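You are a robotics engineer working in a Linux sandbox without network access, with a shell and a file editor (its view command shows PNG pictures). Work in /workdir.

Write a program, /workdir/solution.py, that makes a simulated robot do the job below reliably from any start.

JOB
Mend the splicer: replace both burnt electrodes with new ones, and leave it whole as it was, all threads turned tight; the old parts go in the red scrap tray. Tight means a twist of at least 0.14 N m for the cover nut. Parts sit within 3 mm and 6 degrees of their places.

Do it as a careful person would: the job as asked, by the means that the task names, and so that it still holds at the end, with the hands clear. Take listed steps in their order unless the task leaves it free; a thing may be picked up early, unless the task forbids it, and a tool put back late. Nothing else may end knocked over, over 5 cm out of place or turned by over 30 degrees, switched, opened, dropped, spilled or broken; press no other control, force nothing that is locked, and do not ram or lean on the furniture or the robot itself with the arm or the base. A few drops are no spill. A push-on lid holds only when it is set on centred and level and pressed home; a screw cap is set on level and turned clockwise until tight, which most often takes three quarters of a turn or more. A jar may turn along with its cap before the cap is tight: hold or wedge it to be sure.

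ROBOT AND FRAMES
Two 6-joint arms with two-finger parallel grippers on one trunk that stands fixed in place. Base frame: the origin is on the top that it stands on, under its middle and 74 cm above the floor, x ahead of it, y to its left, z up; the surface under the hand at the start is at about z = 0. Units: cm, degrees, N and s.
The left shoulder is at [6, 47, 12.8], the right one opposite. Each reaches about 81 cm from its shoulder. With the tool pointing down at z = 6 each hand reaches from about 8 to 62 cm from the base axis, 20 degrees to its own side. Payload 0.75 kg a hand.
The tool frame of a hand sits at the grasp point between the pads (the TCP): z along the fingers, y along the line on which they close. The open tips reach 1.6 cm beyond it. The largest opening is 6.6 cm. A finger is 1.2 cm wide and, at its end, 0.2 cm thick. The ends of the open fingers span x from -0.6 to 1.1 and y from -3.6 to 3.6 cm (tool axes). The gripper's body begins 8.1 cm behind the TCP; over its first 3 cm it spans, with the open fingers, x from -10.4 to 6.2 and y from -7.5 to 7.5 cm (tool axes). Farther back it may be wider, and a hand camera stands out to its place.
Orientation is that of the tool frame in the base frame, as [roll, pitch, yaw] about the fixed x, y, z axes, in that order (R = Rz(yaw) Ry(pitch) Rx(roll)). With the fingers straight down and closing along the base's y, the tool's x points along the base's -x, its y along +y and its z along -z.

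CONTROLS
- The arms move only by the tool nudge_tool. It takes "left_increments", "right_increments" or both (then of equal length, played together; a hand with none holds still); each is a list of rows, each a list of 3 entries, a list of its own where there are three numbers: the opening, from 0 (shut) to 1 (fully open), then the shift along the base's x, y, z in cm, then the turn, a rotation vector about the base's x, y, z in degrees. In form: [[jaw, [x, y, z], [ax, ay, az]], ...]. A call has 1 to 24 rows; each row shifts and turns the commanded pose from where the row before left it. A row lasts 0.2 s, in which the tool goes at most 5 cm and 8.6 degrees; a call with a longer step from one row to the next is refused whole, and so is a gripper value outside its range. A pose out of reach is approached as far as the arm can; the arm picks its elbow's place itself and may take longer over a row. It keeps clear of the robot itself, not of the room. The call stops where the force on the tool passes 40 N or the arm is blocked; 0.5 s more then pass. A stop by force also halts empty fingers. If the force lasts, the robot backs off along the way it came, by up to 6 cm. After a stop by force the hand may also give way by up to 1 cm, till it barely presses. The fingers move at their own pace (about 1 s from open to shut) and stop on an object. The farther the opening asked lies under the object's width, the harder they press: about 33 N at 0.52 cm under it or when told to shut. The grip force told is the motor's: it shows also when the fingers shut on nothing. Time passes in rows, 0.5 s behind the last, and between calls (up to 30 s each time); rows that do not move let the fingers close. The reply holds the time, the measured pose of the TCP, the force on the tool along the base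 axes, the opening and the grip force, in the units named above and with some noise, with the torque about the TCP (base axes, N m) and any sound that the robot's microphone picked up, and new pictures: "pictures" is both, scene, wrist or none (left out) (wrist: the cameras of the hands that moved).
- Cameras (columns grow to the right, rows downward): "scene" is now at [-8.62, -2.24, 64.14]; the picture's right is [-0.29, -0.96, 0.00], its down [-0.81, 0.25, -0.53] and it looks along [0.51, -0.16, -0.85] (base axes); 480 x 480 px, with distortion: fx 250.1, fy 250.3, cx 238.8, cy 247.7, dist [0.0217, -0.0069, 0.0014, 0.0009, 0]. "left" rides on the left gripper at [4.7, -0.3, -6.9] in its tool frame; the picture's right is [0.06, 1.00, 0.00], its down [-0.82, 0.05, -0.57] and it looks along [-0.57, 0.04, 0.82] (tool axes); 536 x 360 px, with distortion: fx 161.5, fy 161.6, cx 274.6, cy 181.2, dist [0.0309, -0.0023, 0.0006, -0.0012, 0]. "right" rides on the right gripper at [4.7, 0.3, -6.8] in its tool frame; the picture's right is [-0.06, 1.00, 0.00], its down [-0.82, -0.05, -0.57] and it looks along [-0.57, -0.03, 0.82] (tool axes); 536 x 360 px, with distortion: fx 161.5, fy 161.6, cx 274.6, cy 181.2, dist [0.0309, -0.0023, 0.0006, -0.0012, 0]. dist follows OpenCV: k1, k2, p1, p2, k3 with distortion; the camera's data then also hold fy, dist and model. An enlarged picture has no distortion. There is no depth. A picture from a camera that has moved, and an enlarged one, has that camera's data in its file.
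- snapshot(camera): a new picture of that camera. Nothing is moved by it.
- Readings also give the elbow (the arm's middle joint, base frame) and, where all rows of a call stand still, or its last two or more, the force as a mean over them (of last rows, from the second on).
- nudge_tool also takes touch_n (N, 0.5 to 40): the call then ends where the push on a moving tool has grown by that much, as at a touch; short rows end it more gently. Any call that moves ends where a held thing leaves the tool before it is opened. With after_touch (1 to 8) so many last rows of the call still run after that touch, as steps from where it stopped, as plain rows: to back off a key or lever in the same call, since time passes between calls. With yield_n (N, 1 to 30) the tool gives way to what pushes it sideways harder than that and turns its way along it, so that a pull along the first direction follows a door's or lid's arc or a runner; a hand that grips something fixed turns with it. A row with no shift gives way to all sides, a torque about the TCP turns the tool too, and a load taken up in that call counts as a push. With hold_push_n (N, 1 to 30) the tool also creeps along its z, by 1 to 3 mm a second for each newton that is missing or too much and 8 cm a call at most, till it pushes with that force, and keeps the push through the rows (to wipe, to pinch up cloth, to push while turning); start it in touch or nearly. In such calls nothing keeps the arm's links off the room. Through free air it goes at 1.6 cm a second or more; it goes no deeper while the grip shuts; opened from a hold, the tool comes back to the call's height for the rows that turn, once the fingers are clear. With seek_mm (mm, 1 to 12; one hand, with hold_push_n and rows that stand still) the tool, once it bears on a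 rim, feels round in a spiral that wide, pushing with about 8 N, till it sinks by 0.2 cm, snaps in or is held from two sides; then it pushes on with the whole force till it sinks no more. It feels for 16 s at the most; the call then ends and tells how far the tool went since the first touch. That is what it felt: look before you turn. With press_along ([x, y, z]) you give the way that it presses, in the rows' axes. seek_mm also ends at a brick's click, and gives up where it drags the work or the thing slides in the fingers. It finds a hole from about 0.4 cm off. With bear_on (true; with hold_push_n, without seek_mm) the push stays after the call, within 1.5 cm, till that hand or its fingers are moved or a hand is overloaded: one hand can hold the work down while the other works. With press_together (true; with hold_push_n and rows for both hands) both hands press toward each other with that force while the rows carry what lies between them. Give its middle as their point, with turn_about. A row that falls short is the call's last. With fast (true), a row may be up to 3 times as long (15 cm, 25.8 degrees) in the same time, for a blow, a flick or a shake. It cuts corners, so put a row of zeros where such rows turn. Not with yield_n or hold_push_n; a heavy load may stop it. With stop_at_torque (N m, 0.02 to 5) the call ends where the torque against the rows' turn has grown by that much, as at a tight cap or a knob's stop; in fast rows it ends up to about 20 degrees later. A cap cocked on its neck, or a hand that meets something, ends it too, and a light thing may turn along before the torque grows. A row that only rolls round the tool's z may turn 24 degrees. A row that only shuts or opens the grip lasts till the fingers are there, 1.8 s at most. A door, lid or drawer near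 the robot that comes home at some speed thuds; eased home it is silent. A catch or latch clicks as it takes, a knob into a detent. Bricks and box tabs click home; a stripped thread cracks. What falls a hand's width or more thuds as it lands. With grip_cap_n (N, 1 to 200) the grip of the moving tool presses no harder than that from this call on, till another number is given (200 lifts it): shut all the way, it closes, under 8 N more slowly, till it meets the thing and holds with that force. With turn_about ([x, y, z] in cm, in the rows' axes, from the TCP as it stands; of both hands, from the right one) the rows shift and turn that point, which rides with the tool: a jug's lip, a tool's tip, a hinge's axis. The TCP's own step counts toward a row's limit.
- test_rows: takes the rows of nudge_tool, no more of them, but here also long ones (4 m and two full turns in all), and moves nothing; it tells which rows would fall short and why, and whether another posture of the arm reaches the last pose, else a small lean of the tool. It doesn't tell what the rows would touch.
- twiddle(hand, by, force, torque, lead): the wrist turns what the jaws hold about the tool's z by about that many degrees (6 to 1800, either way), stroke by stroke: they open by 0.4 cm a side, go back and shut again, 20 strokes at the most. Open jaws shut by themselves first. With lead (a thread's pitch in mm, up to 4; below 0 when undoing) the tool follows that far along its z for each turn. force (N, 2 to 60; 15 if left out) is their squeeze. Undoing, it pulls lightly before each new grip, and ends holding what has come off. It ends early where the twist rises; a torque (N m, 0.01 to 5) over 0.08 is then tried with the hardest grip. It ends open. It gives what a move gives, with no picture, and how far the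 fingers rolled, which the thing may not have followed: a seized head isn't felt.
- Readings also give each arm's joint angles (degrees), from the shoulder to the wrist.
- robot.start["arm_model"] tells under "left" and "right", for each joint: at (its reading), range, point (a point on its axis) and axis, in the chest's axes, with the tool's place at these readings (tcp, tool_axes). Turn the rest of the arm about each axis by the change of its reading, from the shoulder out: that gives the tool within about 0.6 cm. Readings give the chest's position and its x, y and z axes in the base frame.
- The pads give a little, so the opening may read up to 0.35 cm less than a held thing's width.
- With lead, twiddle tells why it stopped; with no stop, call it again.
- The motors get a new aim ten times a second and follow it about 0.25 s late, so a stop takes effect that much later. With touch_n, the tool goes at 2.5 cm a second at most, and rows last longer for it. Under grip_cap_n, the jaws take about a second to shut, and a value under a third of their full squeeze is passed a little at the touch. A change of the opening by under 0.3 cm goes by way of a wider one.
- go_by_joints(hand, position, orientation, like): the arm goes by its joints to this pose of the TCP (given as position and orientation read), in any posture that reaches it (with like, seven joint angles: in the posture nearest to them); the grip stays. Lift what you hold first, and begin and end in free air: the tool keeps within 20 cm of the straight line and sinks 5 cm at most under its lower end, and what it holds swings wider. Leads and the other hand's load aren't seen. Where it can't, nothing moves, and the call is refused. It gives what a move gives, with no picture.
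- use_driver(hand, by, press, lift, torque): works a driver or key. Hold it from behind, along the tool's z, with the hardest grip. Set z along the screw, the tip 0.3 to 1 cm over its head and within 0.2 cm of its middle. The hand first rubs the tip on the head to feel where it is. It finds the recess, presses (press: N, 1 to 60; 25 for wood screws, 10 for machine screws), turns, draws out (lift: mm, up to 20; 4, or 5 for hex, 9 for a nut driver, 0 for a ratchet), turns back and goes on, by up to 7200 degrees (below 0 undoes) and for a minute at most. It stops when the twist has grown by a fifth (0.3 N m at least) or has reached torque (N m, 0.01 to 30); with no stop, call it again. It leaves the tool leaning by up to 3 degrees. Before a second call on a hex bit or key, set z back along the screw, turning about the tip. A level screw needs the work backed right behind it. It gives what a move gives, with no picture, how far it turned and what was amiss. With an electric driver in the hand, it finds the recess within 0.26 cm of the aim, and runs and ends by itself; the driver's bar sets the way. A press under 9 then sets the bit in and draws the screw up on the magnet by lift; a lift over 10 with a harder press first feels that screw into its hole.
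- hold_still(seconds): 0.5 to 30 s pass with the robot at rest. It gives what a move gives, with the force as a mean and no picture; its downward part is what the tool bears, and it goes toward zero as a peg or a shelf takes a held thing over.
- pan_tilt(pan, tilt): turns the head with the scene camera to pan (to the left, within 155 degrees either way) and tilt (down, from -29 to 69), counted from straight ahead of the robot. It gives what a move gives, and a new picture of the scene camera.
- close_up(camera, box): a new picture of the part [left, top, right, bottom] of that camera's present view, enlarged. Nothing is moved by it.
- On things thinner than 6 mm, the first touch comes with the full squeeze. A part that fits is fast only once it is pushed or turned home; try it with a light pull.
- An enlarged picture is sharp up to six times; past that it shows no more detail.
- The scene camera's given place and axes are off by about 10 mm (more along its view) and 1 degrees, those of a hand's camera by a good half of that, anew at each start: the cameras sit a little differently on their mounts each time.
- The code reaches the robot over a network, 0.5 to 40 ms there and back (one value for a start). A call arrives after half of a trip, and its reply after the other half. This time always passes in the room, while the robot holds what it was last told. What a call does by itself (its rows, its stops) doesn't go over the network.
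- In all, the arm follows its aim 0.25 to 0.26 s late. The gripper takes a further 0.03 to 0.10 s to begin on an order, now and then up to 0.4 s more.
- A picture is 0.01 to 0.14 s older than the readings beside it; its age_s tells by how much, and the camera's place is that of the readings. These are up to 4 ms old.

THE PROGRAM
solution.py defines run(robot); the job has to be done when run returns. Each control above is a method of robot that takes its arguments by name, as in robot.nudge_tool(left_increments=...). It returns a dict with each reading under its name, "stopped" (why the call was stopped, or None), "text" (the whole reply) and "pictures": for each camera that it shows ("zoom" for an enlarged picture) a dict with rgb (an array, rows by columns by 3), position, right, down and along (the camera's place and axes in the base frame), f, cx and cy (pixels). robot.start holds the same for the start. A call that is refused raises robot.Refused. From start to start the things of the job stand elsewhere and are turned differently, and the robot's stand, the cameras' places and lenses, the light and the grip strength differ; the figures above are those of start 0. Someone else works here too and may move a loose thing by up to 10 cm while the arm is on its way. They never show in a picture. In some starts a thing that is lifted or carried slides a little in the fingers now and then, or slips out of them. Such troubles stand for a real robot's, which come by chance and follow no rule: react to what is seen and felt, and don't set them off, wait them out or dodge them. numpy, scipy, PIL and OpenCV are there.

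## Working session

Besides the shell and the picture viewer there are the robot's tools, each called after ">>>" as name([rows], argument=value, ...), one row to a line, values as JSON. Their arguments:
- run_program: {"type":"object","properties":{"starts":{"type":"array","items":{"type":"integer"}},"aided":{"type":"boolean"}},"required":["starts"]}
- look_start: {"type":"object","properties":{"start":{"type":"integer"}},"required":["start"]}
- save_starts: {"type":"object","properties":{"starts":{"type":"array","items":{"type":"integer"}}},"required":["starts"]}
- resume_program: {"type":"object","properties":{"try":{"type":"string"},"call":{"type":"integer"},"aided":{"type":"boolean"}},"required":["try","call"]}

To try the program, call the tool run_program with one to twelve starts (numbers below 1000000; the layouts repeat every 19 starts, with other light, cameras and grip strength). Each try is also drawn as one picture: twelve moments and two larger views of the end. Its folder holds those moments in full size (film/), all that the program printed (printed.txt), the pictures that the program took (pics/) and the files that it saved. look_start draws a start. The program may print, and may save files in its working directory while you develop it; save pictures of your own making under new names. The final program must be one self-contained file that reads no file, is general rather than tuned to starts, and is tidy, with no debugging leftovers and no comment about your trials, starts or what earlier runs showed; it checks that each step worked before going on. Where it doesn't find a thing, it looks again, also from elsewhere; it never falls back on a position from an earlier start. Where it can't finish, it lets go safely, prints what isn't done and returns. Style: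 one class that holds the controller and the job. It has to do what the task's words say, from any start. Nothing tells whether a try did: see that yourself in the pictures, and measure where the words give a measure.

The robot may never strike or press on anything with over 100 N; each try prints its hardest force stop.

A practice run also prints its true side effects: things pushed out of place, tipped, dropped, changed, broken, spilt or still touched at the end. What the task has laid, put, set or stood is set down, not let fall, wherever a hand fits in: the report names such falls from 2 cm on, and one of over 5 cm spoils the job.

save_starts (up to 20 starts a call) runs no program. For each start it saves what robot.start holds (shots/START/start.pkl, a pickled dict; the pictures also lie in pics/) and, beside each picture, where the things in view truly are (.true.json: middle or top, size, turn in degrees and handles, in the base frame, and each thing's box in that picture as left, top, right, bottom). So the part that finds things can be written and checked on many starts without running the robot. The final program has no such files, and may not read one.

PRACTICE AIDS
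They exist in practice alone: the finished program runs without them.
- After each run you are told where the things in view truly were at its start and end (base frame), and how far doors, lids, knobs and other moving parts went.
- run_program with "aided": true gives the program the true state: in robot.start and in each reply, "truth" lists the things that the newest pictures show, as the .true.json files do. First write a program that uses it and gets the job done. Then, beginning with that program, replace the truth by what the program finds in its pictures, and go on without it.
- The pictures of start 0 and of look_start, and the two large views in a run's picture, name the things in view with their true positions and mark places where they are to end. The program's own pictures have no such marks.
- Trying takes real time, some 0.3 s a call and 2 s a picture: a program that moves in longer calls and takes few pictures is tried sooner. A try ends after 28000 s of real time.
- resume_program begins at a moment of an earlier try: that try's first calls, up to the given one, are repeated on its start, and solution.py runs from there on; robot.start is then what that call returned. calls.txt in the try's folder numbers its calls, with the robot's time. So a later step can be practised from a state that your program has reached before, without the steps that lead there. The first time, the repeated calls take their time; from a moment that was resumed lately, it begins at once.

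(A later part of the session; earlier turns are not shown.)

```bash
cd /workdir; cat src/b_things.py
```

```text
# ---------------------------------------------------------------- the things

MAT, GREY, DARK, PLATE, BLACK = (65, 160, 115), (160, 163, 165), (62, 62, 64), (88, 88, 88), (30, 32, 30)
BLUE, BRASS, GREEN, ORANGE, RED = (55, 90, 210), (235, 190, 50), (20, 160, 50), (235, 140, 55), (200, 45, 45)
WHITE, CREAM, STEEL, BROWN, SOOT = (245, 245, 240), (190, 190, 180), (185, 185, 185), (170, 105, 70), (50, 35, 30)
DECK_HEIGHT = 10.0
THREAD_PITCH, THREAD_LENGTH = 0.1, 0.5
DOWN = np.diag([-1.0, 1.0, -1.0])
TIPS = np.array([0.3, 0.0, 1.6])


def tips(x, y, z, yaw, lean=0.0):
    """The tool's pose with the middle between its finger tips at this place; it leans about its closing line."""
    return at(x, y, z, yaw) @ pose(R=about(1, np.radians(lean)) @ DOWN) @ pose(-TIPS)


def fingers(width):
    """Both fingers in the tool's frame, each as its end and its root."""
    end = np.array([(0.8, 0, 1.6), (0.8, 0.153, 1.6), (-0.2, 0, 1.6), (-0.2, 0.153, 1.6)])
    root = np.array([(1.75, 0.508, -3.4), (1.75, 2.43, -3.4), (-2.03, 0.508, -3.4), (-2.03, 2.43, -3.4)])
    cut = end + 0.4 * (root - end)
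    return [solid((corners + [0, width / 2, 0]) * [1, side, 1], BLACK, weight)
            for side in (-1, 1) for corners, weight in ((np.r_[end, cut], 1), (np.r_[cut, root], 0))]


def thing(name, model, colour, size, patch, turns, bulk=None, **more):
    """A thing whose pose T is given in the frame of what it is on (None for the table).

    It is found by a patch of this colour and size, and looks the same when turned by turns degrees. The hand keeps
    clear of its bulk.
    """
    bulk = bulk or [solid(np.vstack([s.points for s in model]))]
    corners = np.vstack([s.points for s in bulk])
    return NS(name=name, model=model, bulk=bulk, radius=np.hypot(*corners[:, :2].T).max(), foot=corners[:, 2].min(),
              turns=turns, T=None, on=None, cue=NS(colour=colour, size=size, patch=np.array(patch, float)), **more)


def where(item):
    """The pose of a thing or a hand in the base frame; the table's frame is the base frame."""
    return np.eye(4) if item is None else where(item.on) @ item.T


def make_splicer():
    """The body, with its origin in the middle of the deck, the guide pins at -x and the studs at +x."""
    model = [box(7, 7, (-DECK_HEIGHT, 0), GREY, 0), box(4.9, 4.5, (0, 0.02), PLATE)]
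    for s in (-1, 1):
        model += [box((s * 2.27, s * 4.6), 0.9, (0, 0.8), BLUE), box((s * 0.4, s * 1.7), 0.42, (0, 0.55), WHITE),
                  box((s * 5.25, s * 5.6), 5.2, (0, 0.47), DARK), box(5.6, (s * 4.85, s * 5.2), (0, 0.47), DARK),
                  lathe(1.8, s * 2.7, [(0.3, 0), (0.3, 2.0), (0.2, 2.22)], STEEL, 0),
                  lathe(-1.8, s * 2.7, [(0.25, 0), (0.25, 2.4), (0.15, 2.6)], STEEL, 0)]
        for a in (-1, 1):
            model += [box((a * 0.7, a * 0.9), (s * 1.6, s * 3.8), (0, 0.3), BRASS),
                      box(0.9, (s * 2.7 + a * 0.9, s * 2.7 + a * 1.1), (0, 0.3), BRASS),
                      lathe(s * 6.6, a * 6.6, [(0.85, -DECK_HEIGHT), (0.85, -0.6)], ORANGE, 0)]
    bulk = [box(7.5, 7.5, (-DECK_HEIGHT, 0.8)), box(2.1, 3, (0, 2.6))]
    return thing('splicer', model, BLUE, 11.0, (0, 0, 0.8), 180, bulk)


def make_tray():
    rim = [(a * x, b * y) for a in (-1, 1) for b in (-1, 1) for x, y in ((6, 3.6), (5.74, 4.24), (5.1, 4.5))]
    model = [solid([(x, y, z) for x, y in rim for z in (0, 2.5)], RED)]
    return thing('scrap tray', model, RED, 10.0, (0, 0, 1.5), 180, floor=0.4)


def make_holder():
    return thing('electrode holder', [box(4, 3.6, (0, 0.6), CREAM)], WHITE, 7.5, (0, 0, 0.6), 180, floor=0.6)


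def make_leaflet():
    """A leaning board on two props and a foot."""
    board = [(x, y + thick, z) for x in (-21, 21) for y, z in ((-9.65, 0), (3.6, 26.5)) for thick in (0, 0.3)]
    props = [(x, y, z) for x in (-12.7, 12.7) for y, z in ((-9.3, 0), (9.0, 0), (2.5, 23.0))]
    model = [solid(board, WHITE), solid(props, WHITE), box(21, 9.65, (0, 0.3), WHITE)]
    return thing('leaflet', model, WHITE, 30.0, (0, 0, 13), 360, model)


def make_mast():
    """The mast of the robot's head, with its foot plate."""
    foot = lathe(0, 0, [(3.6, 0), (3.6, 0.01)]).points
    return [solid(np.vstack([foot, foot + [-24, 0, 55]])), lathe(0, 0, [(5.8, 0), (5.8, 2.5)])]


def part(name, model, colour, size, patch, turns, seat, grasps, opening, width, entry, **more):
    """A part of the splicer. Its seat is given in the splicer's frame and its grasps in its own. The fingers come
    with this opening and hold it at this width; it meets its guides when it is entry above its seat."""
    return thing(name, model, colour, size, patch, turns, seat=seat, grasps=grasps, opening=opening, width=width,
                 entry=entry, **{'squeeze': 200, 'makeshifts': [], **more})


def make_hood():
    model = [box(5.2, 4.8, (0, 4.5), (85, 85, 85)), box(2.52, 0.7, (4.5, 5.75), ORANGE)]
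    return part('wind hood', model, ORANGE, 2.6, (0, 0, 5.75), 180, at(), [tips(0, 0, 4.75, yaw) for yaw in (0, 180)],
                3.4, 1.32, 0.6, bulk=model)


def make_bridge():
    model = [box((-2.5, -1.1), 3.6, (0, 0.95), GREEN), box((-1.1, 0.58), 0.7, (0.2, 0.95), GREEN)]
    return part('mirror bridge', model, GREEN, 3.0, (-1.4, 0, 0.95), 360, at(z=1.7),
                [tips(-0.25, 0, 0.2, yaw) for yaw in (0, 180)], 2.6, 1.28, 0.9)


def make_nut(name, side):
    model = [lathe(0, 0, [(1.09, 1.66), (1.0, 1.8)], (200, 200, 200), sides=16),
             lathe(0, 0, [(1.09, 0.8), (1.09, 1.66)], (100, 100, 100), 0, 16),
             lathe(0, 0, [(0.75, 0), (0.75, 0.8)], (100, 100, 100), 0)]
    grasps = [at(yaw=yaw) @ tips(-TIPS[0], 0, 0.88, 0) for yaw in range(0, 360, 90)]
    return part(name, model, WHITE, 2.0, (0, 0, 1.8), 0, at(1.8, side * 2.7, 1.7), grasps, 3.3, 2.04, 0.55,
                bulk=[lathe(0, 0, [(1.15, 0), (1.15, 1.8)])])


def make_cover(name, side):
    model = [box((s * 0.97, s * 2.68), 1.1, (0, 1.7), BRASS) for s in (-1, 1)] + [box(0.97, 1.1, (1.3, 1.7), BRASS)]
    return part(name, model, BRASS, 3.2, (0, 0, 1.7), 180, at(0, side * 2.7, 0, 90 - 90 * side),
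                [tips(0, 0, 0.8, yaw) for yaw in (90, -90)], 6.6, 5.22, 2.6)


def make_electrode(name, side, block, needle):
    """A block with a needle toward its -y. It is held lengthwise, above the needle; where the hand has no room for
    that, a makeshift grasp (askew or leaning) brings it to a better place first."""
    point = [(r * np.cos(a), y, 0.62 + r * np.sin(a))
             for a in np.arange(6) * np.pi / 3 for r, y in ((0.09, -0.8), (0.09, -2.05), (0.04, -2.4))]
    model = [box(0.6, 0.8, (0, 1.2), block), solid(point, needle)]
    makeshifts = [(abs(askew) / 8 + abs(lean) / 12, tips(0, 0, height, yaw + askew, lean))
                  for yaw, height, most in ((0, 0.92, 10), (90, 0.6, 40), (180, 0.92, 10), (270, 0.6, 40))
                  for askew in range(-most, most + 1, 10) for lean in (-32, -24, -14, 0, 14, 24, 32)]
    return part(name, model, block, 1.5, (0, 0, 1.2), 360, at(0, side * 2.7, 0, 90 - 90 * side),
                [tips(0, 0, 0.88, yaw) for yaw in (0, 180)], 2.3, 1.51, 0.6, bulk=model, squeeze=20,
                makeshifts=makeshifts)
```

```bash
cd /workdir; cat src/c_arm.py
```

```text
# ---------------------------------------------------------------- the arms

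JOINTS = [0, 1, 3, 4, 5, 6]
UPPER_ARM, BEND, FOREARM, WRIST = 30.596, np.radians(11.23), 30.0, 19.98
LIMITS = np.radians([(-170, -100, 25, -170, 10, -171), (170, 68, 175, 170, 123, 171)])
FULL_OPENING = 6.6
HAND = wireframe([box(3.5, 7.5, (-11.1, -8.1)), box((-10.4, -3.5), 2.3, (-13.5, -8.1)),
                  box((3.5, 6.4), 2.3, (-11, -6.3)), box(2.3, 5.5, (-8.1, -5.5))], 3.0)


def make_arm(name, side, start):
    """An arm. Its joint angles q are counted alike for both arms: waist, shoulder, elbow, forearm, pitch, roll."""
    axes = np.transpose([(0.06 * side, 0.998, 0), (-0.817, 0.049 * side, -0.575), (-0.574, 0.035 * side, 0.818)])
    shoulder = np.add(start['arm_model'][name]['point'][1], start['chest position'])
    return NS(name=name, on=None, shoulder=shoulder, signs=np.array([-side, 1, 1, -side, 1, -side]),
              home=pose((shoulder[0] + 28, shoulder[1], 33), DOWN), lean=np.zeros(3), jaw=1.0,
              eye=pose((4.7, -0.3 * side, -6.8), Rot.from_matrix(axes).as_matrix()),
              lens=make_view(start['pictures'][name]))


def forward(arm, q):
    """The tool's pose as it is read, the elbow and the wrist."""
    waist, shoulder, elbow, twist, pitch, roll = np.moveaxis(q, -1, 0)
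    first = arm.shoulder + UPPER_ARM * (about(2, waist) @ about(1, shoulder + BEND))[..., 2]
    forearm = about(2, waist) @ about(1, shoulder + elbow)
    second = first + FOREARM * forearm[..., 2]
    R = forearm @ about(2, twist) @ about(1, pitch) @ about(2, roll)
    return pose(second + WRIST * R[..., 2], R), first, second


def inverse(arm, T):
    """The joint angles at which the tool's pose is read as T; they break the limits where T is out of reach."""
    x, y, z = np.moveaxis(T[..., :3, 3] - WRIST * T[..., :3, 2] - arm.shoulder, -1, 0)
    waist, out = np.arctan2(y, x), np.hypot(x, y)
    fold = np.arccos(np.clip((out ** 2 + z ** 2 - UPPER_ARM ** 2 - FOREARM ** 2) / (2 * UPPER_ARM * FOREARM), -1, 1))
    upper = np.arctan2(out, z) - np.arctan2(FOREARM * np.sin(fold), UPPER_ARM + FOREARM * np.cos(fold))
    M = (about(2, waist) @ about(1, upper + fold)).swapaxes(-1, -2) @ T[..., :3, :3]
    return np.stack([waist, upper - BEND, fold + BEND, np.arctan2(M[..., 1, 2], M[..., 0, 2]),
                     np.arccos(np.clip(M[..., 2, 2], -1, 1)), np.arctan2(M[..., 2, 1], -M[..., 2, 0])], -1)


def reachable(q):
    return ((q > LIMITS[0]) & (q < LIMITS[1])).all(-1)


def polar(arm, p):
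    """How far from the shoulder's axis a point lies, and in which direction."""
    x, y, _ = np.moveaxis(p - arm.shoulder, -1, 0)
    return np.hypot(x, y), np.arctan2(y, x)


def leaned(arm, T, sign=1):
    """The tool's true pose from the one that is read (sign 1), or the other way (sign -1)."""
    _, bearing = polar(arm, T[..., :3, 3])
    return pose(T[..., :3, 3], turn(sign * about(2, bearing) @ arm.lean) @ T[..., :3, :3])


def solve(arm, T):
    return inverse(arm, leaned(arm, T, -1))


def backed(T, height):
    """The tool's pose drawn back along its fingers."""
    return T @ pose((0, 0, -height))


def dead_band(arm, q):
    """The middle and half the width of the range in which each joint's aim may lie without moving the joint."""
    reach, _ = polar(arm, forward(arm, q)[0][:3, 3])
    return (np.radians([0, -0.021 * reach, -0.5, 0, 0, 0]),
            np.radians([0.12, 0.1 + 0.015 * reach, 0.47, 0.18, 0.3, 0.13]))


def joint_path(corners):
    """Joint angles in small steps along straight lines through the corners."""
    steps = np.radians([3, 3, 4, 6, 6, 7])
    return np.vstack([corners[0]] + [np.linspace(a, b, int(np.abs((b - a) / steps).max()) + 2)[1:]
                                     for a, b in zip(corners, corners[1:])])


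def raised(arm, q, height, most):
    """Corners of a path from q up to the height, with the tool upright, and from there in to a reach of most."""
    p = forward(arm, q)[0][:3, 3]
    reach, bearing = polar(arm, p)
    reach = np.clip(reach, 21, [99, most])
    upright = at(arm.shoulder[0] + reach * np.cos(bearing), arm.shoulder[1] + reach * np.sin(bearing),
                 max(p[2], height), np.degrees(bearing - q[5])) @ pose(R=DOWN)
    corners = solve(arm, upright)
    corners[:, 5] = q[5]
    return list(corners[reachable(corners)])


def strain(arm, T):
    """How awkward tool poses are: far out, close to the arm's own foot, or with the wrist wound up."""
    q = solve(arm, np.stack([T, backed(T, HOVER)]))
    reach, _ = polar(arm, T[..., :3, 3])
    body, _ = polar(arm, backed(T, 8.1)[..., :3, 3])
    cost = ((reach - 32).clip(0) / 13) ** 4 + ((20 - body).clip(0) / 2) ** 2 + (q[0, ..., 5] / np.radians(160)) ** 4
    return np.where(reachable(q).all(0) & (body > 15), cost, np.inf)


def clearance(arm, q, width, load, solids):
    """For each row of joint angles the room left between the solids and the arm with its load (points in the
    tool's frame); below zero where they come too close, or the hand to the table."""
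    T, elbow, wrist = forward(arm, q)
    T = leaned(arm, T)
    ends = np.vstack([wireframe(fingers(width), 1.5), load])
    tool = np.vstack([ends, HAND]) @ T[:, :3, :3].swapaxes(1, 2) + T[:, None, :3, 3]
    links = np.concatenate([np.linspace(a, b, 8, axis=1) for a, b in (
        (np.broadcast_to(arm.shoulder, elbow.shape), elbow), (elbow, wrist), (wrist, backed(T, 13)[:, :3, 3]))], 1)
    margins = np.repeat([0.25, 0.8, 3.8], [len(ends), len(HAND), links.shape[1]])
    room = (distance(np.concatenate([tool, links], 1), solids) - margins).min(1)
    return np.where(tool[:, len(ends):, 2].min(1) > 1.5, room, -9.0)


def as_rows(arm, aims, longest=(4.8, 8.4, 23.0)):
    """The rows of nudge_tool that lead from the arm's present aim through these; longest holds a row's most for
    a shift, a turn and a mere roll."""
    poses, rows = forward(arm, np.vstack([arm.aim, aims]))[0], []
    for A, B in zip(poses, poses[1:]):
        d = gap(A, B)
        shift, angle = np.linalg.norm(d[:3]), np.degrees(np.linalg.norm(d[3:]))
        rolling = shift < 1e-3 and np.linalg.norm(np.cross(d[3:], B[:3, 2])) < 1e-4
        n = int(max(shift / longest[0], angle / longest[2 if rolling else 1])) + 1
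        rows += [[float(arm.jaw), (d[:3] / n).tolist(), np.degrees(d[3:] / n).tolist()]] * n
    return rows
```

```bash
cd /workdir; cat src/d_job.py; cat src/z_dev.py
```

```text
# ---------------------------------------------------------------- the controller and the job

HOVER, NEAR = 5.0, 1.6
LOST, ROUGH, FINE = (2.0, 1.5, 4.0, 5.0), (1.0, 0.4, 0.8, 4.0), (0.2, 0.2, 0.7, 1.5)
CONFIRMED = 0.5
TRIES = 7
NO_LOAD = np.zeros((0, 3))


class Setback(Exception):
    """A step did not work out."""


class SplicerRepair:
    def __init__(self, robot):
        self.robot = robot
        self.arms = [make_arm('left', 1, robot.start), make_arm('right', -1, robot.start)]
        self.absorb(robot.start)
        for arm in self.arms:
            self.synchronise(arm)
        self.splicer, self.tray, self.holder, self.leaflet = make_splicer(), make_tray(), make_holder(), make_leaflet()
        self.hood, self.bridge = make_hood(), make_bridge()
        sides = (('first', 1), ('second', -1))
        self.nuts = [make_nut(f'{which} cover nut', side) for which, side in sides]
        self.covers = [make_cover(f'{which} electrode cover', side) for which, side in sides]
        self.burnt = [make_electrode(f'{which} burnt electrode', side, BROWN, SOOT) for which, side in sides]
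        self.new = [make_electrode(f'{which} new electrode', side, WHITE, WHITE) for which, side in sides]
        fitted = [self.hood, self.bridge, *self.nuts, *self.covers, *self.burnt]
        for item in fitted:
            item.on, item.T = self.splicer, item.seat
        self.things = [self.leaflet, self.splicer, self.tray, self.holder, *self.new, *fitted]
        self.mast = make_mast()
        self.head = self.table = None
        self.head_error = np.zeros(3)

    # ------------------------------------------------------------ moving an arm

    def absorb(self, reply):
        for arm in self.arms:
            R = Rot.from_euler('xyz', reply[arm.name + '_orientation'], degrees=True).as_matrix()
            read = pose(reply[arm.name + '_position'], R)
            arm.q, arm.T = inverse(arm, read), leaned(arm, read)
            arm.width, arm.twist = reply[arm.name + '_gripper_width'], reply[arm.name + '_torque'][2]
        return reply

    def synchronise(self, arm):
        """Gives the arm an absolute aim at the place where it rests, so that the aim is known from here on."""
        aim = arm.q + dead_band(arm, arm.q)[0]
        T = forward(arm, aim)[0]
        try:
            self.absorb(self.robot.go_by_joints(
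                hand=arm.name, position=T[:3, 3].tolist(),
                orientation=Rot.from_matrix(T[:3, :3]).as_euler('xyz', degrees=True).tolist(),
                like=np.insert(np.degrees(arm.q) * arm.signs, 2, 0).tolist()))
            arm.aim = aim
        except self.robot.Refused:
            arm.aim = arm.q

    def send(self, arm, aims, **options):
        """Sends the arm through these aims (joint angles). False if a twist stopped it, as was asked for."""
        rows = as_rows(arm, aims)
        for first in range(0, len(rows), 24):
            reply = self.absorb(self.robot.nudge_tool(**{arm.name + '_increments': rows[first:first + 24]}, **options))
            if reply['stopped']:
                self.synchronise(arm)
                if 'stop_at_torque' in options and 'torque' in reply['stopped']:
                    return False
                raise Setback(f'the {arm.name} arm was stopped: {reply["stopped"]}')
        arm.aim = aims[-1]
        return True

    def follow(self, arm, path, gain=0.45):
        """Moves through these joint angles, with each joint's aim a dead band ahead of it. The true aim drifts from
        the one that is reckoned, so this share of what is missing at the end is put down to that."""
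        path = np.vstack([arm.q, path])
        sides = np.sign(np.diff(path, axis=0)) * (np.ptp(path, axis=0) > np.radians(0.04))
        bands = [dead_band(arm, q) for q in path]
        self.send(arm, [q + middle + side * half
                        for q, (middle, half), side in zip(path, bands, np.vstack([0.8 * sides[0], sides]))])
        if np.linalg.norm(forward(arm, path[-1])[0][:3, 3] - arm.T[:3, 3]) > 1.2:
            self.synchronise(arm)
            raise Setback(f'the {arm.name} hand did not get to where it was sent')
        arm.aim = arm.aim - gain * (path[-1] - arm.q)

    def line(self, arm, goal, step=1.5, gain=0.45):
        d = gap(arm.T, goal)
        n = int(max(np.linalg.norm(d[:3]) / step, np.degrees(np.linalg.norm(d[3:])) / 6)) + 1
        path = solve(arm, blend(arm.T, goal, np.arange(1, n + 1) / n))
        if not (np.abs(path - LIMITS.mean(0)) < np.ptp(LIMITS, axis=0) / 2 + np.radians(2)).all():
            raise Setback(f'a place is out of the {arm.name} arm\'s reach')
        self.follow(arm, path, gain)

    def relax(self, arm):
        """Sets each joint's aim to the middle of its dead band, where it neither pushes nor creeps."""
        self.send(arm, [arm.q + dead_band(arm, arm.q)[0]])

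    def roll(self, arm, angle, rate=22.0, **options):
        """Turns the hand alone to this angle of its last joint, by rate degrees a row."""
        goal = np.r_[arm.aim[:5], np.radians(angle)]
        n = int(np.degrees(abs(goal[5] - arm.aim[5])) / rate) + 1
        return self.send(arm, np.linspace(arm.aim, goal, n + 1)[1:], **options)

    def settle(self, arm, goal, point=TIPS, within=0.07):
        """Brings a point that rides with the tool to where it lies when the tool is at the goal."""
        for attempt in range(9):
            error = apply(goal, point) - apply(arm.T, point)
            turned = np.degrees(np.linalg.norm(gap(arm.T, goal)[3:]))
            if max(np.hypot(*error[:2]) / within, abs(error[2]) / 0.13, turned / 0.8) < 1 + max(attempt - 4, 0) / 4:
                return
            self.line(arm, goal)
        raise Setback(f'the {arm.name} hand does not come to its place')

    def lower(self, arm, goal, step=0.4):
        """Goes to the goal in short stages and stops where the tool lags behind; how far it is then left short."""
        start, way = arm.T, goal[:3, 3] - arm.T[:3, 3]
        n = int(np.linalg.norm(way) / step) + 1
        way /= np.linalg.norm(way)
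        for stage in blend(start, goal, np.arange(1, n + 1) / n):
            self.line(arm, stage, 0.25, 0.25)
            if (stage[:3, 3] - arm.T[:3, 3]) @ way > 0.25:
                break
        self.relax(arm)
        return (goal[:3, 3] - arm.T[:3, 3]) @ way

    def open(self, arm, width):
        if abs(arm.jaw * FULL_OPENING - width) > 0.01:
            arm.jaw = width / FULL_OPENING
            self.send(arm, [arm.aim])

    def shut(self, arm, item, slack=0.2):
        arm.jaw = 0.0
        self.send(arm, [arm.aim], grip_cap_n=item.squeeze)
        if abs(arm.width - item.width) > slack:
            raise Setback(f'the fingers did not get hold of the {item.name}')

    # ------------------------------------------------------------ planning

    def load_of(self, arm):
        return next((item for item in self.things if item.on is arm), None)

    def known(self):
        return [item for item in self.things if item.T is not None and (item.on is None or item.on.T is not None)]

    def obstacles(self, *spared):
        """The solids to keep clear of. Sparing the splicer spares what sits in it."""
        return self.mast + [s for item in self.known() if item not in spared and item.on not in self.arms
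                            and not (item.on is self.splicer and item.on in spared)
                            for s in placed(item.bulk, where(item))]

    def cost(self, arm, T, width, load, solids):
        """How awkward and how cramped these tool poses are, and the way down to them; infinite where they fail."""
        cost = strain(arm, T)
        able = np.isfinite(cost)
        if able.any():
            room = np.minimum(*(clearance(arm, solve(arm, backed(T[able], height)), width, load, solids)
                                for height in (0, HOVER)))
            cost[able] += np.where(room > 0, (2.5 - room).clip(0) ** 2, np.inf)
        return cost

    def route(self, arm, goal):
        """A low joint path to the goal that keeps well clear of all things; None if there is none."""
        item, end, solids = self.load_of(arm), solve(arm, goal), self.obstacles()
        load = apply(item.T, wireframe(item.bulk, 2.0)) if item else NO_LOAD
        best, lowest = None, np.inf
        for height in (0, 14, 18, 22, 26, 30, 34):
            for most in (60, 44, 32):
                path = joint_path([arm.q, *raised(arm, arm.q, height, most),
                                   *raised(arm, end, height, most)[::-1], end])
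                room = clearance(arm, path, arm.width, load, solids)
                cost = ((3.5 - room).clip(0) ** 2).sum() + 0.05 * len(path) + 0.05 * height
                if room.min() > min(room[0], room[-1], 0.3) - 0.3 and cost < lowest:
                    best, lowest = path, cost
                if room.min() > min(room[0], room[-1], 3.5) - 0.1:
                    return best
        return best

    def travel(self, arm, goal):
        """Takes one arm to a goal in free air, with the other out of the way at its home."""
        self.make_way(arm)
        path = self.route(arm, goal)
        if path is None or not reachable(path[-1]):
            raise Setback(f'there is no free way for the {arm.name} arm')
        self.follow(arm, path[1:])

    def make_way(self, arm=None):
        for other in self.arms:
            if other is not arm and np.linalg.norm(other.T[:3, 3] - other.home[:3, 3]) > 2:
                path = self.route(other, other.home)
                if path is None:
                    raise Setback(f'there is no free way home for the {other.name} arm')
                self.follow(other, path[1:])

    def can_approach(self, arm, goal):
        """Whether there is a way to the goal on which the arm also keeps clear of the robot itself."""
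        self.make_way(arm)
        path = self.route(arm, backed(goal, HOVER))
        if path is None:
            return False
        aims = np.vstack([path[np.linspace(0, len(path) - 1, 14).astype(int)[1:]], solve(arm, backed(goal, -0.3))])
        rows = as_rows(arm, aims, (50, 120, 120))
        return 'fall short' not in self.robot.test_rows(**{arm.name + '_increments': rows})['text']

    def places(self, item, carrier):
        """Where a part may be put, in the frame of what carries it: its seat, the tray's floor or the free mat."""
        if carrier is self.splicer:
            return item.seat[None]
        if carrier is self.tray:
            return at(np.repeat([-2.6, 2.6], 8), 0, carrier.floor, np.tile(np.arange(0, 360, 45), 2))
        spots = self.table.places[::3, ::3][self.table.room[::3, ::3] > item.radius + 2.5]
        spots = spots[distance(spots + [0, 0, 0.2], self.obstacles(item)) > item.radius + 5]
        x, y, _ = np.repeat(spots, 4, 0).T
        return at(x, y, 0, np.tile([0, 90, 180, 270], len(spots)))

    def put_costs(self, arm, item, grasp, carrier, places):
        T = where(carrier) @ places @ grasp
        cost = self.cost(arm, T, item.opening, apply(inv(grasp), wireframe(item.bulk, 2.0)),
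                         self.obstacles(item, carrier))
        reach, _ = polar(arm, T[:, :3, 3])
        away = np.linalg.norm(T[:, :2, 3] - self.splicer.T[:2, 3], axis=1)
        return cost + (((26 - reach).clip(0) / 3) ** 2 + away / 15 if carrier is None else 0)

    def carries(self, item, grasps, carrier, places, onward=0.0):
        """The ways to take a part to one of the places; grasps holds pairs of a cost and a grasp."""
        if item.on in self.arms:
            picks = [(0.0, item.on, inv(item.T))]
        else:
            T, solids = where(item) @ np.array([grasp for _, grasp in grasps]), self.obstacles(item, item.on)
            picks = [(cost + extra, arm, grasp) for arm in self.arms
                     for cost, (extra, grasp) in zip(self.cost(arm, T, item.opening, NO_LOAD, solids), grasps)]
        ways = []
        for cost, arm, grasp in sorted(picks, key=lambda pick: pick[0])[:30]:
            costs = cost + onward + (self.put_costs(arm, item, grasp, carrier, places) if cost < np.inf else 0)
            if np.min(costs, initial=np.inf) < np.inf:
                ways.append(NS(cost=costs.min(), arm=arm, grasp=grasp, carrier=carrier, place=places[costs.argmin()]))
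        return sorted(ways, key=lambda way: way.cost)

    def ways(self, item, carrier):
        """The ways to take a part to its goal, or to a spot on the mat from which it can get there; best first."""
        grasps, places = [(0.0, grasp) for grasp in item.grasps], self.places(item, carrier)
        ways = self.carries(item, grasps, carrier, places)
        yield from (way for way in ways if way.cost < 8)
        ways = [way for way in ways if way.cost >= 8]
        if carrier is not None:
            spots = self.places(item, None)
            onward = np.min([self.put_costs(arm, item, grasp, None, spots)
                             + self.put_costs(arm, item, grasp, carrier, places).min()
                             for arm in self.arms for grasp in item.grasps], axis=0)
            best = np.argsort(onward)[:500]
            ways += self.carries(item, grasps + item.makeshifts, None, spots[best], onward[best] + 2)
        yield from sorted(ways, key=lambda way: way.cost)

    def plan(self, item, carrier):
        for way in self.ways(item, carrier):
            if item.on is way.arm or self.can_approach(way.arm, where(item) @ way.grasp):
                return way
        raise Setback(f'there is no way to take the {item.name} to its place')

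    # ------------------------------------------------------------ looking

    def look(self, arm, point=None, zoom=2.0):
        """An enlarged picture round a point, from a hand's camera or (arm None) from the head's."""
        lens = arm.lens if arm else self.head
        if arm:
            lens.T = arm.T @ arm.eye
        half = lens.size / 2 / zoom
        middle = np.clip(pixels(lens, apply(arm.T, (0.3, 0, 6)) if point is None else point), half, lens.size - half)
        reply = self.robot.close_up(camera=arm.name if arm else 'scene',
                                    box=np.r_[middle - half, middle + half].astype(int).tolist())
        view = make_view(reply['pictures']['zoom'])
        view.T = lens.T
        if arm:
            view.fingers = [(fingers(arm.width), arm.T)]
        return view

    def match(self, view, item, prior, spread, loose=None):
        """Fits a thing along with all that sits on it, but for the part that may be loose."""
        riders = [other for other in self.known() if other.on is item and other is not loose] \
            if item.T is not None else [other for other in self.things if other.on is item]
        model = item.model + [s for other in riders for s in placed(other.model, other.T)]
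        others = [(other.model, where(other)) for other in self.known()
                  if other is not item and other not in riders and other not in (self.tray, self.leaflet)
                  and apart(where(other), prior) < other.radius + item.radius + 4]
< truncated lines 283-548 >
...item.T = self.splicer, inv(self.splicer.T) @ where(item)
        return self.tighten(arm, item) if item in self.nuts else True

    def sight_deck(self, way):
        """Measures the splicer from where the hand will set the hood on it, since the hood will hide it then."""
        self.open(way.arm, FULL_OPENING)
        for spread, height in ((ROUGH, HOVER), (FINE, 0.0)):
            self.travel(way.arm, backed(self.splicer.T @ way.place @ way.grasp, height + NEAR))
            self.observe(way.arm, self.splicer, spread)

    # ------------------------------------------------------------ the nuts

    def sweep(self, arm, nut):
        """The angles between which the hand can roll freely where it is."""
        angles = np.arange(-150, 151, 15)
        q = np.c_[np.tile(arm.q[:5], (len(angles), 1)), np.radians(angles)]
        free = clearance(arm, q, nut.opening, NO_LOAD, self.obstacles(self.splicer)) > 0
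        now = np.degrees(arm.q[5])
        return (max([-150, *(angles[~free & (angles < now)] + 15)]), min([150, *(angles[~free & (angles > now)] - 15)]))

    def regrip(self, arm, nut, angle):
        """Lets go of a nut, rolls the hand to the angle and grips the nut again, right on its axis."""
        self.relax(arm)
        self.open(arm, nut.opening)
        self.roll(arm, angle)
        self.observe(arm, self.splicer, FINE)
        axis = apply(self.splicer.T, nut.seat[:3, 3])
        self.settle(arm, at(*axis, heading(arm.T) + 180) @ nut.grasps[0], (0, 0, TIPS[2]))
        self.relax(arm)
        self.shut(arm, nut)

    def unscrew(self, arm, nut):
        """Turns a nut until a light pull lifts it."""
        low, high = self.sweep(arm, nut)
        for _ in range(3600 // max(high - low, 60)):
            self.regrip(arm, nut, high)
            self.roll(arm, low)
            nut.T = at(*nut.seat[:2, 3], min(nut.T[2, 3] + THREAD_PITCH * (high - low) / 360,
                                             nut.seat[2, 3] + THREAD_LENGTH))
            if nut.T[2, 3] > nut.seat[2, 3] + 0.7 * THREAD_LENGTH:
                self.relax(arm)
                height, reach = arm.T[2, 3], polar(arm, arm.T[:3, 3])[0]
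                self.follow(arm, [arm.q - [0, 0.45 / reach, 0, 0, 0, 0]], 0)
                if arm.T[2, 3] > height + 0.15:
                    nut.T = at(z=arm.T[2, 3] - height) @ nut.T
                    return
        raise Setback(f'the {nut.name} does not come off')

    def tighten(self, arm, nut):
        """Turns a nut down until it is tight; False if it jams before it is down."""
        (low, high), turned, idle = self.sweep(arm, nut), 0.0, []
        self.follow(arm, [arm.q + np.radians([0, 0.15, 0, 0, 0, 0])], 0)
        while turned < 3000:
            if np.degrees(arm.q[5]) > high - 5:
                self.regrip(arm, nut, low)
            start = np.degrees(arm.q[5])
            free = self.roll(arm, min(start + 150, high), 6.5, stop_at_torque=0.1)
            turned += np.degrees(arm.q[5]) - start
            nut.T = at(*nut.seat[:2, 3], nut.seat[2, 3] + max(THREAD_LENGTH - THREAD_PITCH * turned / 360, 0))
            friction = np.clip(np.median(idle or [0.05]), 0.02, 0.08)
            if free and arm.twist < friction + 0.06:
                idle.append(arm.twist)
            elif self.snug(arm, friction):
                self.relax(arm)
                return turned > 0.8 * 360 * THREAD_LENGTH / THREAD_PITCH
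        raise Setback(f'the {nut.name} does not get tight')

    def snug(self, arm, friction):
        """Turns on in small steps; True once the twist, less the wrist's own friction, shows that the nut is tight."""
        twists = []
        while len(twists) < 12 and arm.aim[5] < LIMITS[1, 5]:
            self.roll(arm, np.degrees(arm.aim[5]) + 2.5)
            twists.append(arm.twist - friction)
            if twists[-1] > 0.2 or sum(twist > 0.17 for twist in twists) > 2:
                return True
        return False

    # ------------------------------------------------------------ the job

    def recover(self, item):
        """Draws the hands back after a setback and finds everything on the table anew."""
        for arm in self.arms:
            load = self.load_of(arm)
            if load and arm.width < 0.8:
                load.on, load.T = None, levelled(where(load), 0.0)
            if np.linalg.norm(arm.T[:3, 3] - arm.home[:3, 3]) > 2:
                if not self.load_of(arm):
                    self.open(arm, min(max(arm.width + 1.0, item.opening), FULL_OPENING))
                if reachable(solve(arm, backed(arm.T, HOVER))):
                    self.line(arm, backed(arm.T, HOVER), 0.8)
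        self.survey([other for other in self.things
                     if other is not self.leaflet and other.on in (None, self.holder) and other not in self.burnt
                     or other is item and other.on in (None, self.tray)])

    def move(self, item, carrier):
        """Takes a part into the splicer, into the tray or (carrier None) onto the mat."""
        trouble = None
        for _ in range(TRIES):
            try:
                if trouble:
                    self.recover(item)
                    trouble = None
                way = self.plan(item, carrier)
                if item is self.hood and way.carrier is self.splicer and item.on is not way.arm:
                    self.sight_deck(way)
                if (item.on is way.arm or self.pick(way, item)) and self.put(way, item) and way.carrier is carrier:
                    return
            except Setback as setback:
                trouble = setback
        raise trouble or Setback(f'the {item.name} does not stay in its place')

    def prepare(self):
        """Clears the head's view, and calibrates the cameras and the hands."""
        for arm in self.arms:
            home = solve(arm, arm.home)
            self.follow(arm, joint_path([arm.q, np.r_[arm.q[0], home[1:5], arm.q[5]], home])[1:])
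            self.calibrate_eye(arm)
        self.survey([self.splicer])
        seen, errors = self.splicer.T, []
        for arm in sorted(self.arms, key=lambda arm: -polar(arm, seen[:3, 3])[0]):
            self.calibrate_lean(arm)
        error = (seen - self.splicer.T)[:3, 3] * [1, 1, 0]
        self.head_error = error if np.linalg.norm(error) < 4 else np.zeros(3)
        self.survey([self.tray, self.holder, *self.new])

    def orient(self):
        """Finds out which way round the splicer stands, now that its inside shows."""
        arm = min(self.arms, key=lambda arm: polar(arm, self.splicer.T[:3, 3])[0])
        self.open(arm, FULL_OPENING)
        goal = self.vantage(arm, apply(self.splicer.T, (0, 0, 3)))
        self.travel(arm, goal)
        view = self.look(arm, self.splicer.T[:3, 3], 1.5)
        fits = [self.match(view, self.splicer, self.splicer.T @ at(yaw=yaw), ROUGH) for yaw in (0, 180)]
        if merit(fits[1]) > merit(fits[0]):
            self.hood.seat = at(yaw=180)
        self.splicer.T = max(fits, key=merit).T

    def steps(self):
        stages = [('take off', [self.hood], None), ('take off', [self.bridge, *self.nuts, *self.covers], None),
                  ('scrap', self.burnt, self.tray), ('fit', self.new, self.splicer),
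                  ('put back', [*self.covers, *self.nuts, self.bridge, self.hood], self.splicer)]
        steps = [(f'{verb} the {item.name}', partial(self.move, item, carrier))
                 for verb, items, carrier in stages for item in items]
        return [('find the things', self.prepare), steps[0], ('look into the splicer', self.orient), *steps[1:]]

    def leave(self):
        """Sets down what a hand still holds and takes the hands home."""
        for arm in self.arms:
            with suppress(Setback, self.robot.Refused):
                if self.load_of(arm):
                    self.move(self.load_of(arm), None)
        with suppress(Setback, self.robot.Refused):
            self.make_way()

    def run(self):
        steps = self.steps()
        try:
            while steps:
                steps[0][1]()
                steps.pop(0)
        except (Setback, self.robot.Refused) as trouble:
            print(f'Stopped: {trouble}. Not done: {", ".join(name for name, _ in steps)}.')
        self.leave()


def run(robot):
    SplicerRepair(robot).run()


# ================================================================ DEV ONLY
import pickle as _pk, time as _tm, traceback as _tb, os as _os
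np.set_printoptions(precision=2, suppress=True, linewidth=220)
_LOG = None
_S = NS(calls=0, views=0, t=0.0, t0=_tm.time(), depth=0, job=None, truth=None, reply=None)
def _six(T): return np.r_[T[:3, 3], Rot.from_matrix(T[:3, :3]).as_rotvec(degrees=True)]
def log(*a):
    global _LOG
    if _LOG is None: _LOG = open('log.txt', 'w')
    print('%4d %4.0f %4.0f %s' % (_S.calls, _S.t, _tm.time() - _S.t0, ' ' * _S.depth), *a, file=_LOG, flush=True)
class _Robot:
    def __init__(s, r): s.r = r; s.start = r.start; s.Refused = r.Refused
    def __getattr__(s, n):
        def call(**k):
            try: reply = getattr(s.r, n)(**k)
            except s.r.Refused as e: _S.calls += 1; log('REFUSED', n, e); raise
            _S.calls += 1; _S.t = reply.get('t', _S.t)
            if 'left_position' in reply: _S.reply = reply
            if reply.get('stopped'): log('STOP', reply['stopped'][:150])
            for key in reply:
                if 'sound' in key or 'heard' in key: log('SOUND', key, reply[key])
            if n == 'test_rows' and 'short' in reply['text']: log('test_rows', reply['text'][:150])
            if reply.get('truth'): _S.truth = reply['truth']
            return reply
        return call
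def _short(x):
    if isinstance(x, NS):
        if hasattr(x, 'name'): return x.name
        if hasattr(x, 'grasp'): return 'way(%s cost %.1f grasp %s to %s %s)' % (x.arm.name, x.cost, _six(x.grasp @ pose(TIPS, DOWN))[2:], _short(x.carrier), _six(x.place)[[0, 1, 5]])
        if hasattr(x, 'rgb'): return 'v%d' % getattr(x, 'n', -1)
        if hasattr(x, 'quality'): return 'q %.2f d %.1f %s' % (x.quality, x.doubt, _six(x.T))
    if isinstance(x, np.ndarray): return str(_six(x @ pose(TIPS, DOWN)) if x.shape == (4, 4) else x if x.size < 8 else x.shape)
    if isinstance(x, (float, np.floating)): return '%.2f' % x
    if isinstance(x, list): return '[%d]' % len(x)
    if callable(x): return ''
    return str(x)
def _wrap(name, enter):
    f = getattr(SplicerRepair, name)
    def g(self, *a, **k):
        text = name + ' ' + ' '.join(_short(x) for x in a); c = _S.calls
        if enter: log('>', text); _S.depth += 1
        try: r = f(self, *a, **k)
        except Setback as e:
            _S.setbacks = getattr(_S, 'setbacks', 0) + (not getattr(e, 'told', 0))
            if _S.setbacks > MAXSET: log('SETBACK in', text, ':', e); raise SystemError('too many setbacks')
            if not getattr(e, 'told', 0): log('SETBACK in', text, ':', e); e.told = 1
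            raise
        finally: _S.depth -= enter
        extra = ''
        if name in ('track', 'find') and a[1].T is not None: extra = 'rel %s' % _six(a[1].T)
        if name in ('settle', 'lower'): extra = 'calls %d err %s' % (_S.calls - c, apply(a[1], TIPS) - apply(a[0].T, TIPS))
        if name in ('shut', 'roll'): extra = 'w %.2f tw %.2f q5 %.1f lag %.2f z %.2f' % (a[0].width, a[0].twist, np.degrees(a[0].q[5]), np.degrees(a[0].aim - a[0].q)[5], a[0].T[2, 3])
        if name in ('level', 'calibrate_lean'): extra = 'lean %s' % np.degrees(a[0].lean)
        if name == 'calibrate_eye': extra = str(a[0].eye[:3, 3])
        if name == 'follow':
            if len(a[1]) == 1 and a[0].jaw == 0 and VERBOSE: log('   follow1 z %.2f' % a[0].T[2, 3])
            return r
        if not enter or r is not None or extra: log('<' if enter else '-', name if enter else text, '=', _short(r), extra)
        return r
    setattr(SplicerRepair, name, g)
VERBOSE = True; MAXSET = 2
for _n in 'move pick put seat find search survey recover unscrew tighten calibrate_lean orient sight_deck'.split(): _wrap(_n, 1)
for _n in 'plan travel settle lower shut roll track level calibrate_eye follow'.split(): _wrap(_n, 0)
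_send = SplicerRepair.send
def _send2(self, arm, aims, **k):
    before = arm.aim.copy(), arm.q.copy()
    try: return _send(self, arm, aims, **k)
    finally:
        with open('sends.pkl', 'ab') as f: _pk.dump((_S.calls, arm.name, before[0], before[1], np.array(aims), arm.q.copy(), arm.jaw, arm.width, _S.reply[arm.name + '_ft_force'], _S.reply[arm.name + '_torque'], _S.reply[arm.name + '_joint angles']), f)
SplicerRepair.send = _send2
_look, _match = SplicerRepair.look, SplicerRepair.match
def _look2(self, arm, *a, **k):
    _S.truth = None; v = _look(self, arm, *a, **k); _S.views += 1; v.n = _S.views
    d = dict(vars(v)); d['jpg'] = cv2.imencode('.jpg', d.pop('rgb').astype(np.uint8)[..., ::-1], [1, 95])[1]
    d['truth'] = _S.truth; d['state'] = {t.name: (t.on and t.on.name, t.T, where(t)) for t in self.known()}
    d['arm'] = arm and (arm.name, arm.T, arm.width)
    _os.makedirs('v', exist_ok=True); _pk.dump(NS(**d), open('v/%03d.pkl' % v.n, 'wb')); return v
def _match2(self, view, item, prior, spread, loose=None):
    r = _match(self, view, item, prior, spread, loose)
    log('  match', _short(view), item.name, spread, _short(r), 'shift', gap(prior, r.T)[:3])
    with open('v/fits.pkl', 'ab') as f: _pk.dump((view.n, item.name, prior, spread, loose and loose.name, r.T, r.quality), f)
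    return r
SplicerRepair.look, SplicerRepair.match = _look2, _match2
def run(robot):
    r = _Robot(robot)
    if RESUME:
        job = SplicerRepair.__new__(SplicerRepair); state, first = _pk.load(open(RESUME, 'rb'))
        _S.reply = state['reply']; _S.calls = int(RESUME[:-4].split('_')[-1])
        fresh = SplicerRepair.__new__(SplicerRepair); fresh.synchronise = lambda arm: None
        fresh.__init__(NS(start=_pk.load(open('/workdir/shots/0/start.pkl', 'rb'))))
        for old, new in zip(state['things'], fresh.things): vars(old).update({k: v for k, v in vars(new).items() if k not in ('T', 'on', 'seat')})
        vars(job).update({k: v for k, v in vars(fresh).items() if k != 'synchronise'})
        vars(job).update(state); job.robot = r; job.absorb(robot.start if 'left_position' in robot.start else state['reply'])
    else: job = SplicerRepair(r); first = 0
    steps = job.steps()[:LAST]
    def step(k, name, f):
        def g():
            log('=====', k, name)
            if k: _pk.dump(({**{a: b for a, b in vars(job).items() if a not in ('robot', 'steps')}, 'reply': {a: b for a, b in _S.reply.items() if a != 'pictures'}}, k), open('state%02d_%d.pkl' % (k, _S.calls), 'wb'))
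            f()
        return name, g
    job.steps = lambda: [step(k, *s) for k, s in enumerate(steps)][first:]
    try: job.run()
    except Exception: log(_tb.format_exc()); print(_tb.format_exc()[-600:])
    log('END', {t.name: (t.on and t.on.name, _six(where(t)).round(1).tolist()) for t in job.known()})
```

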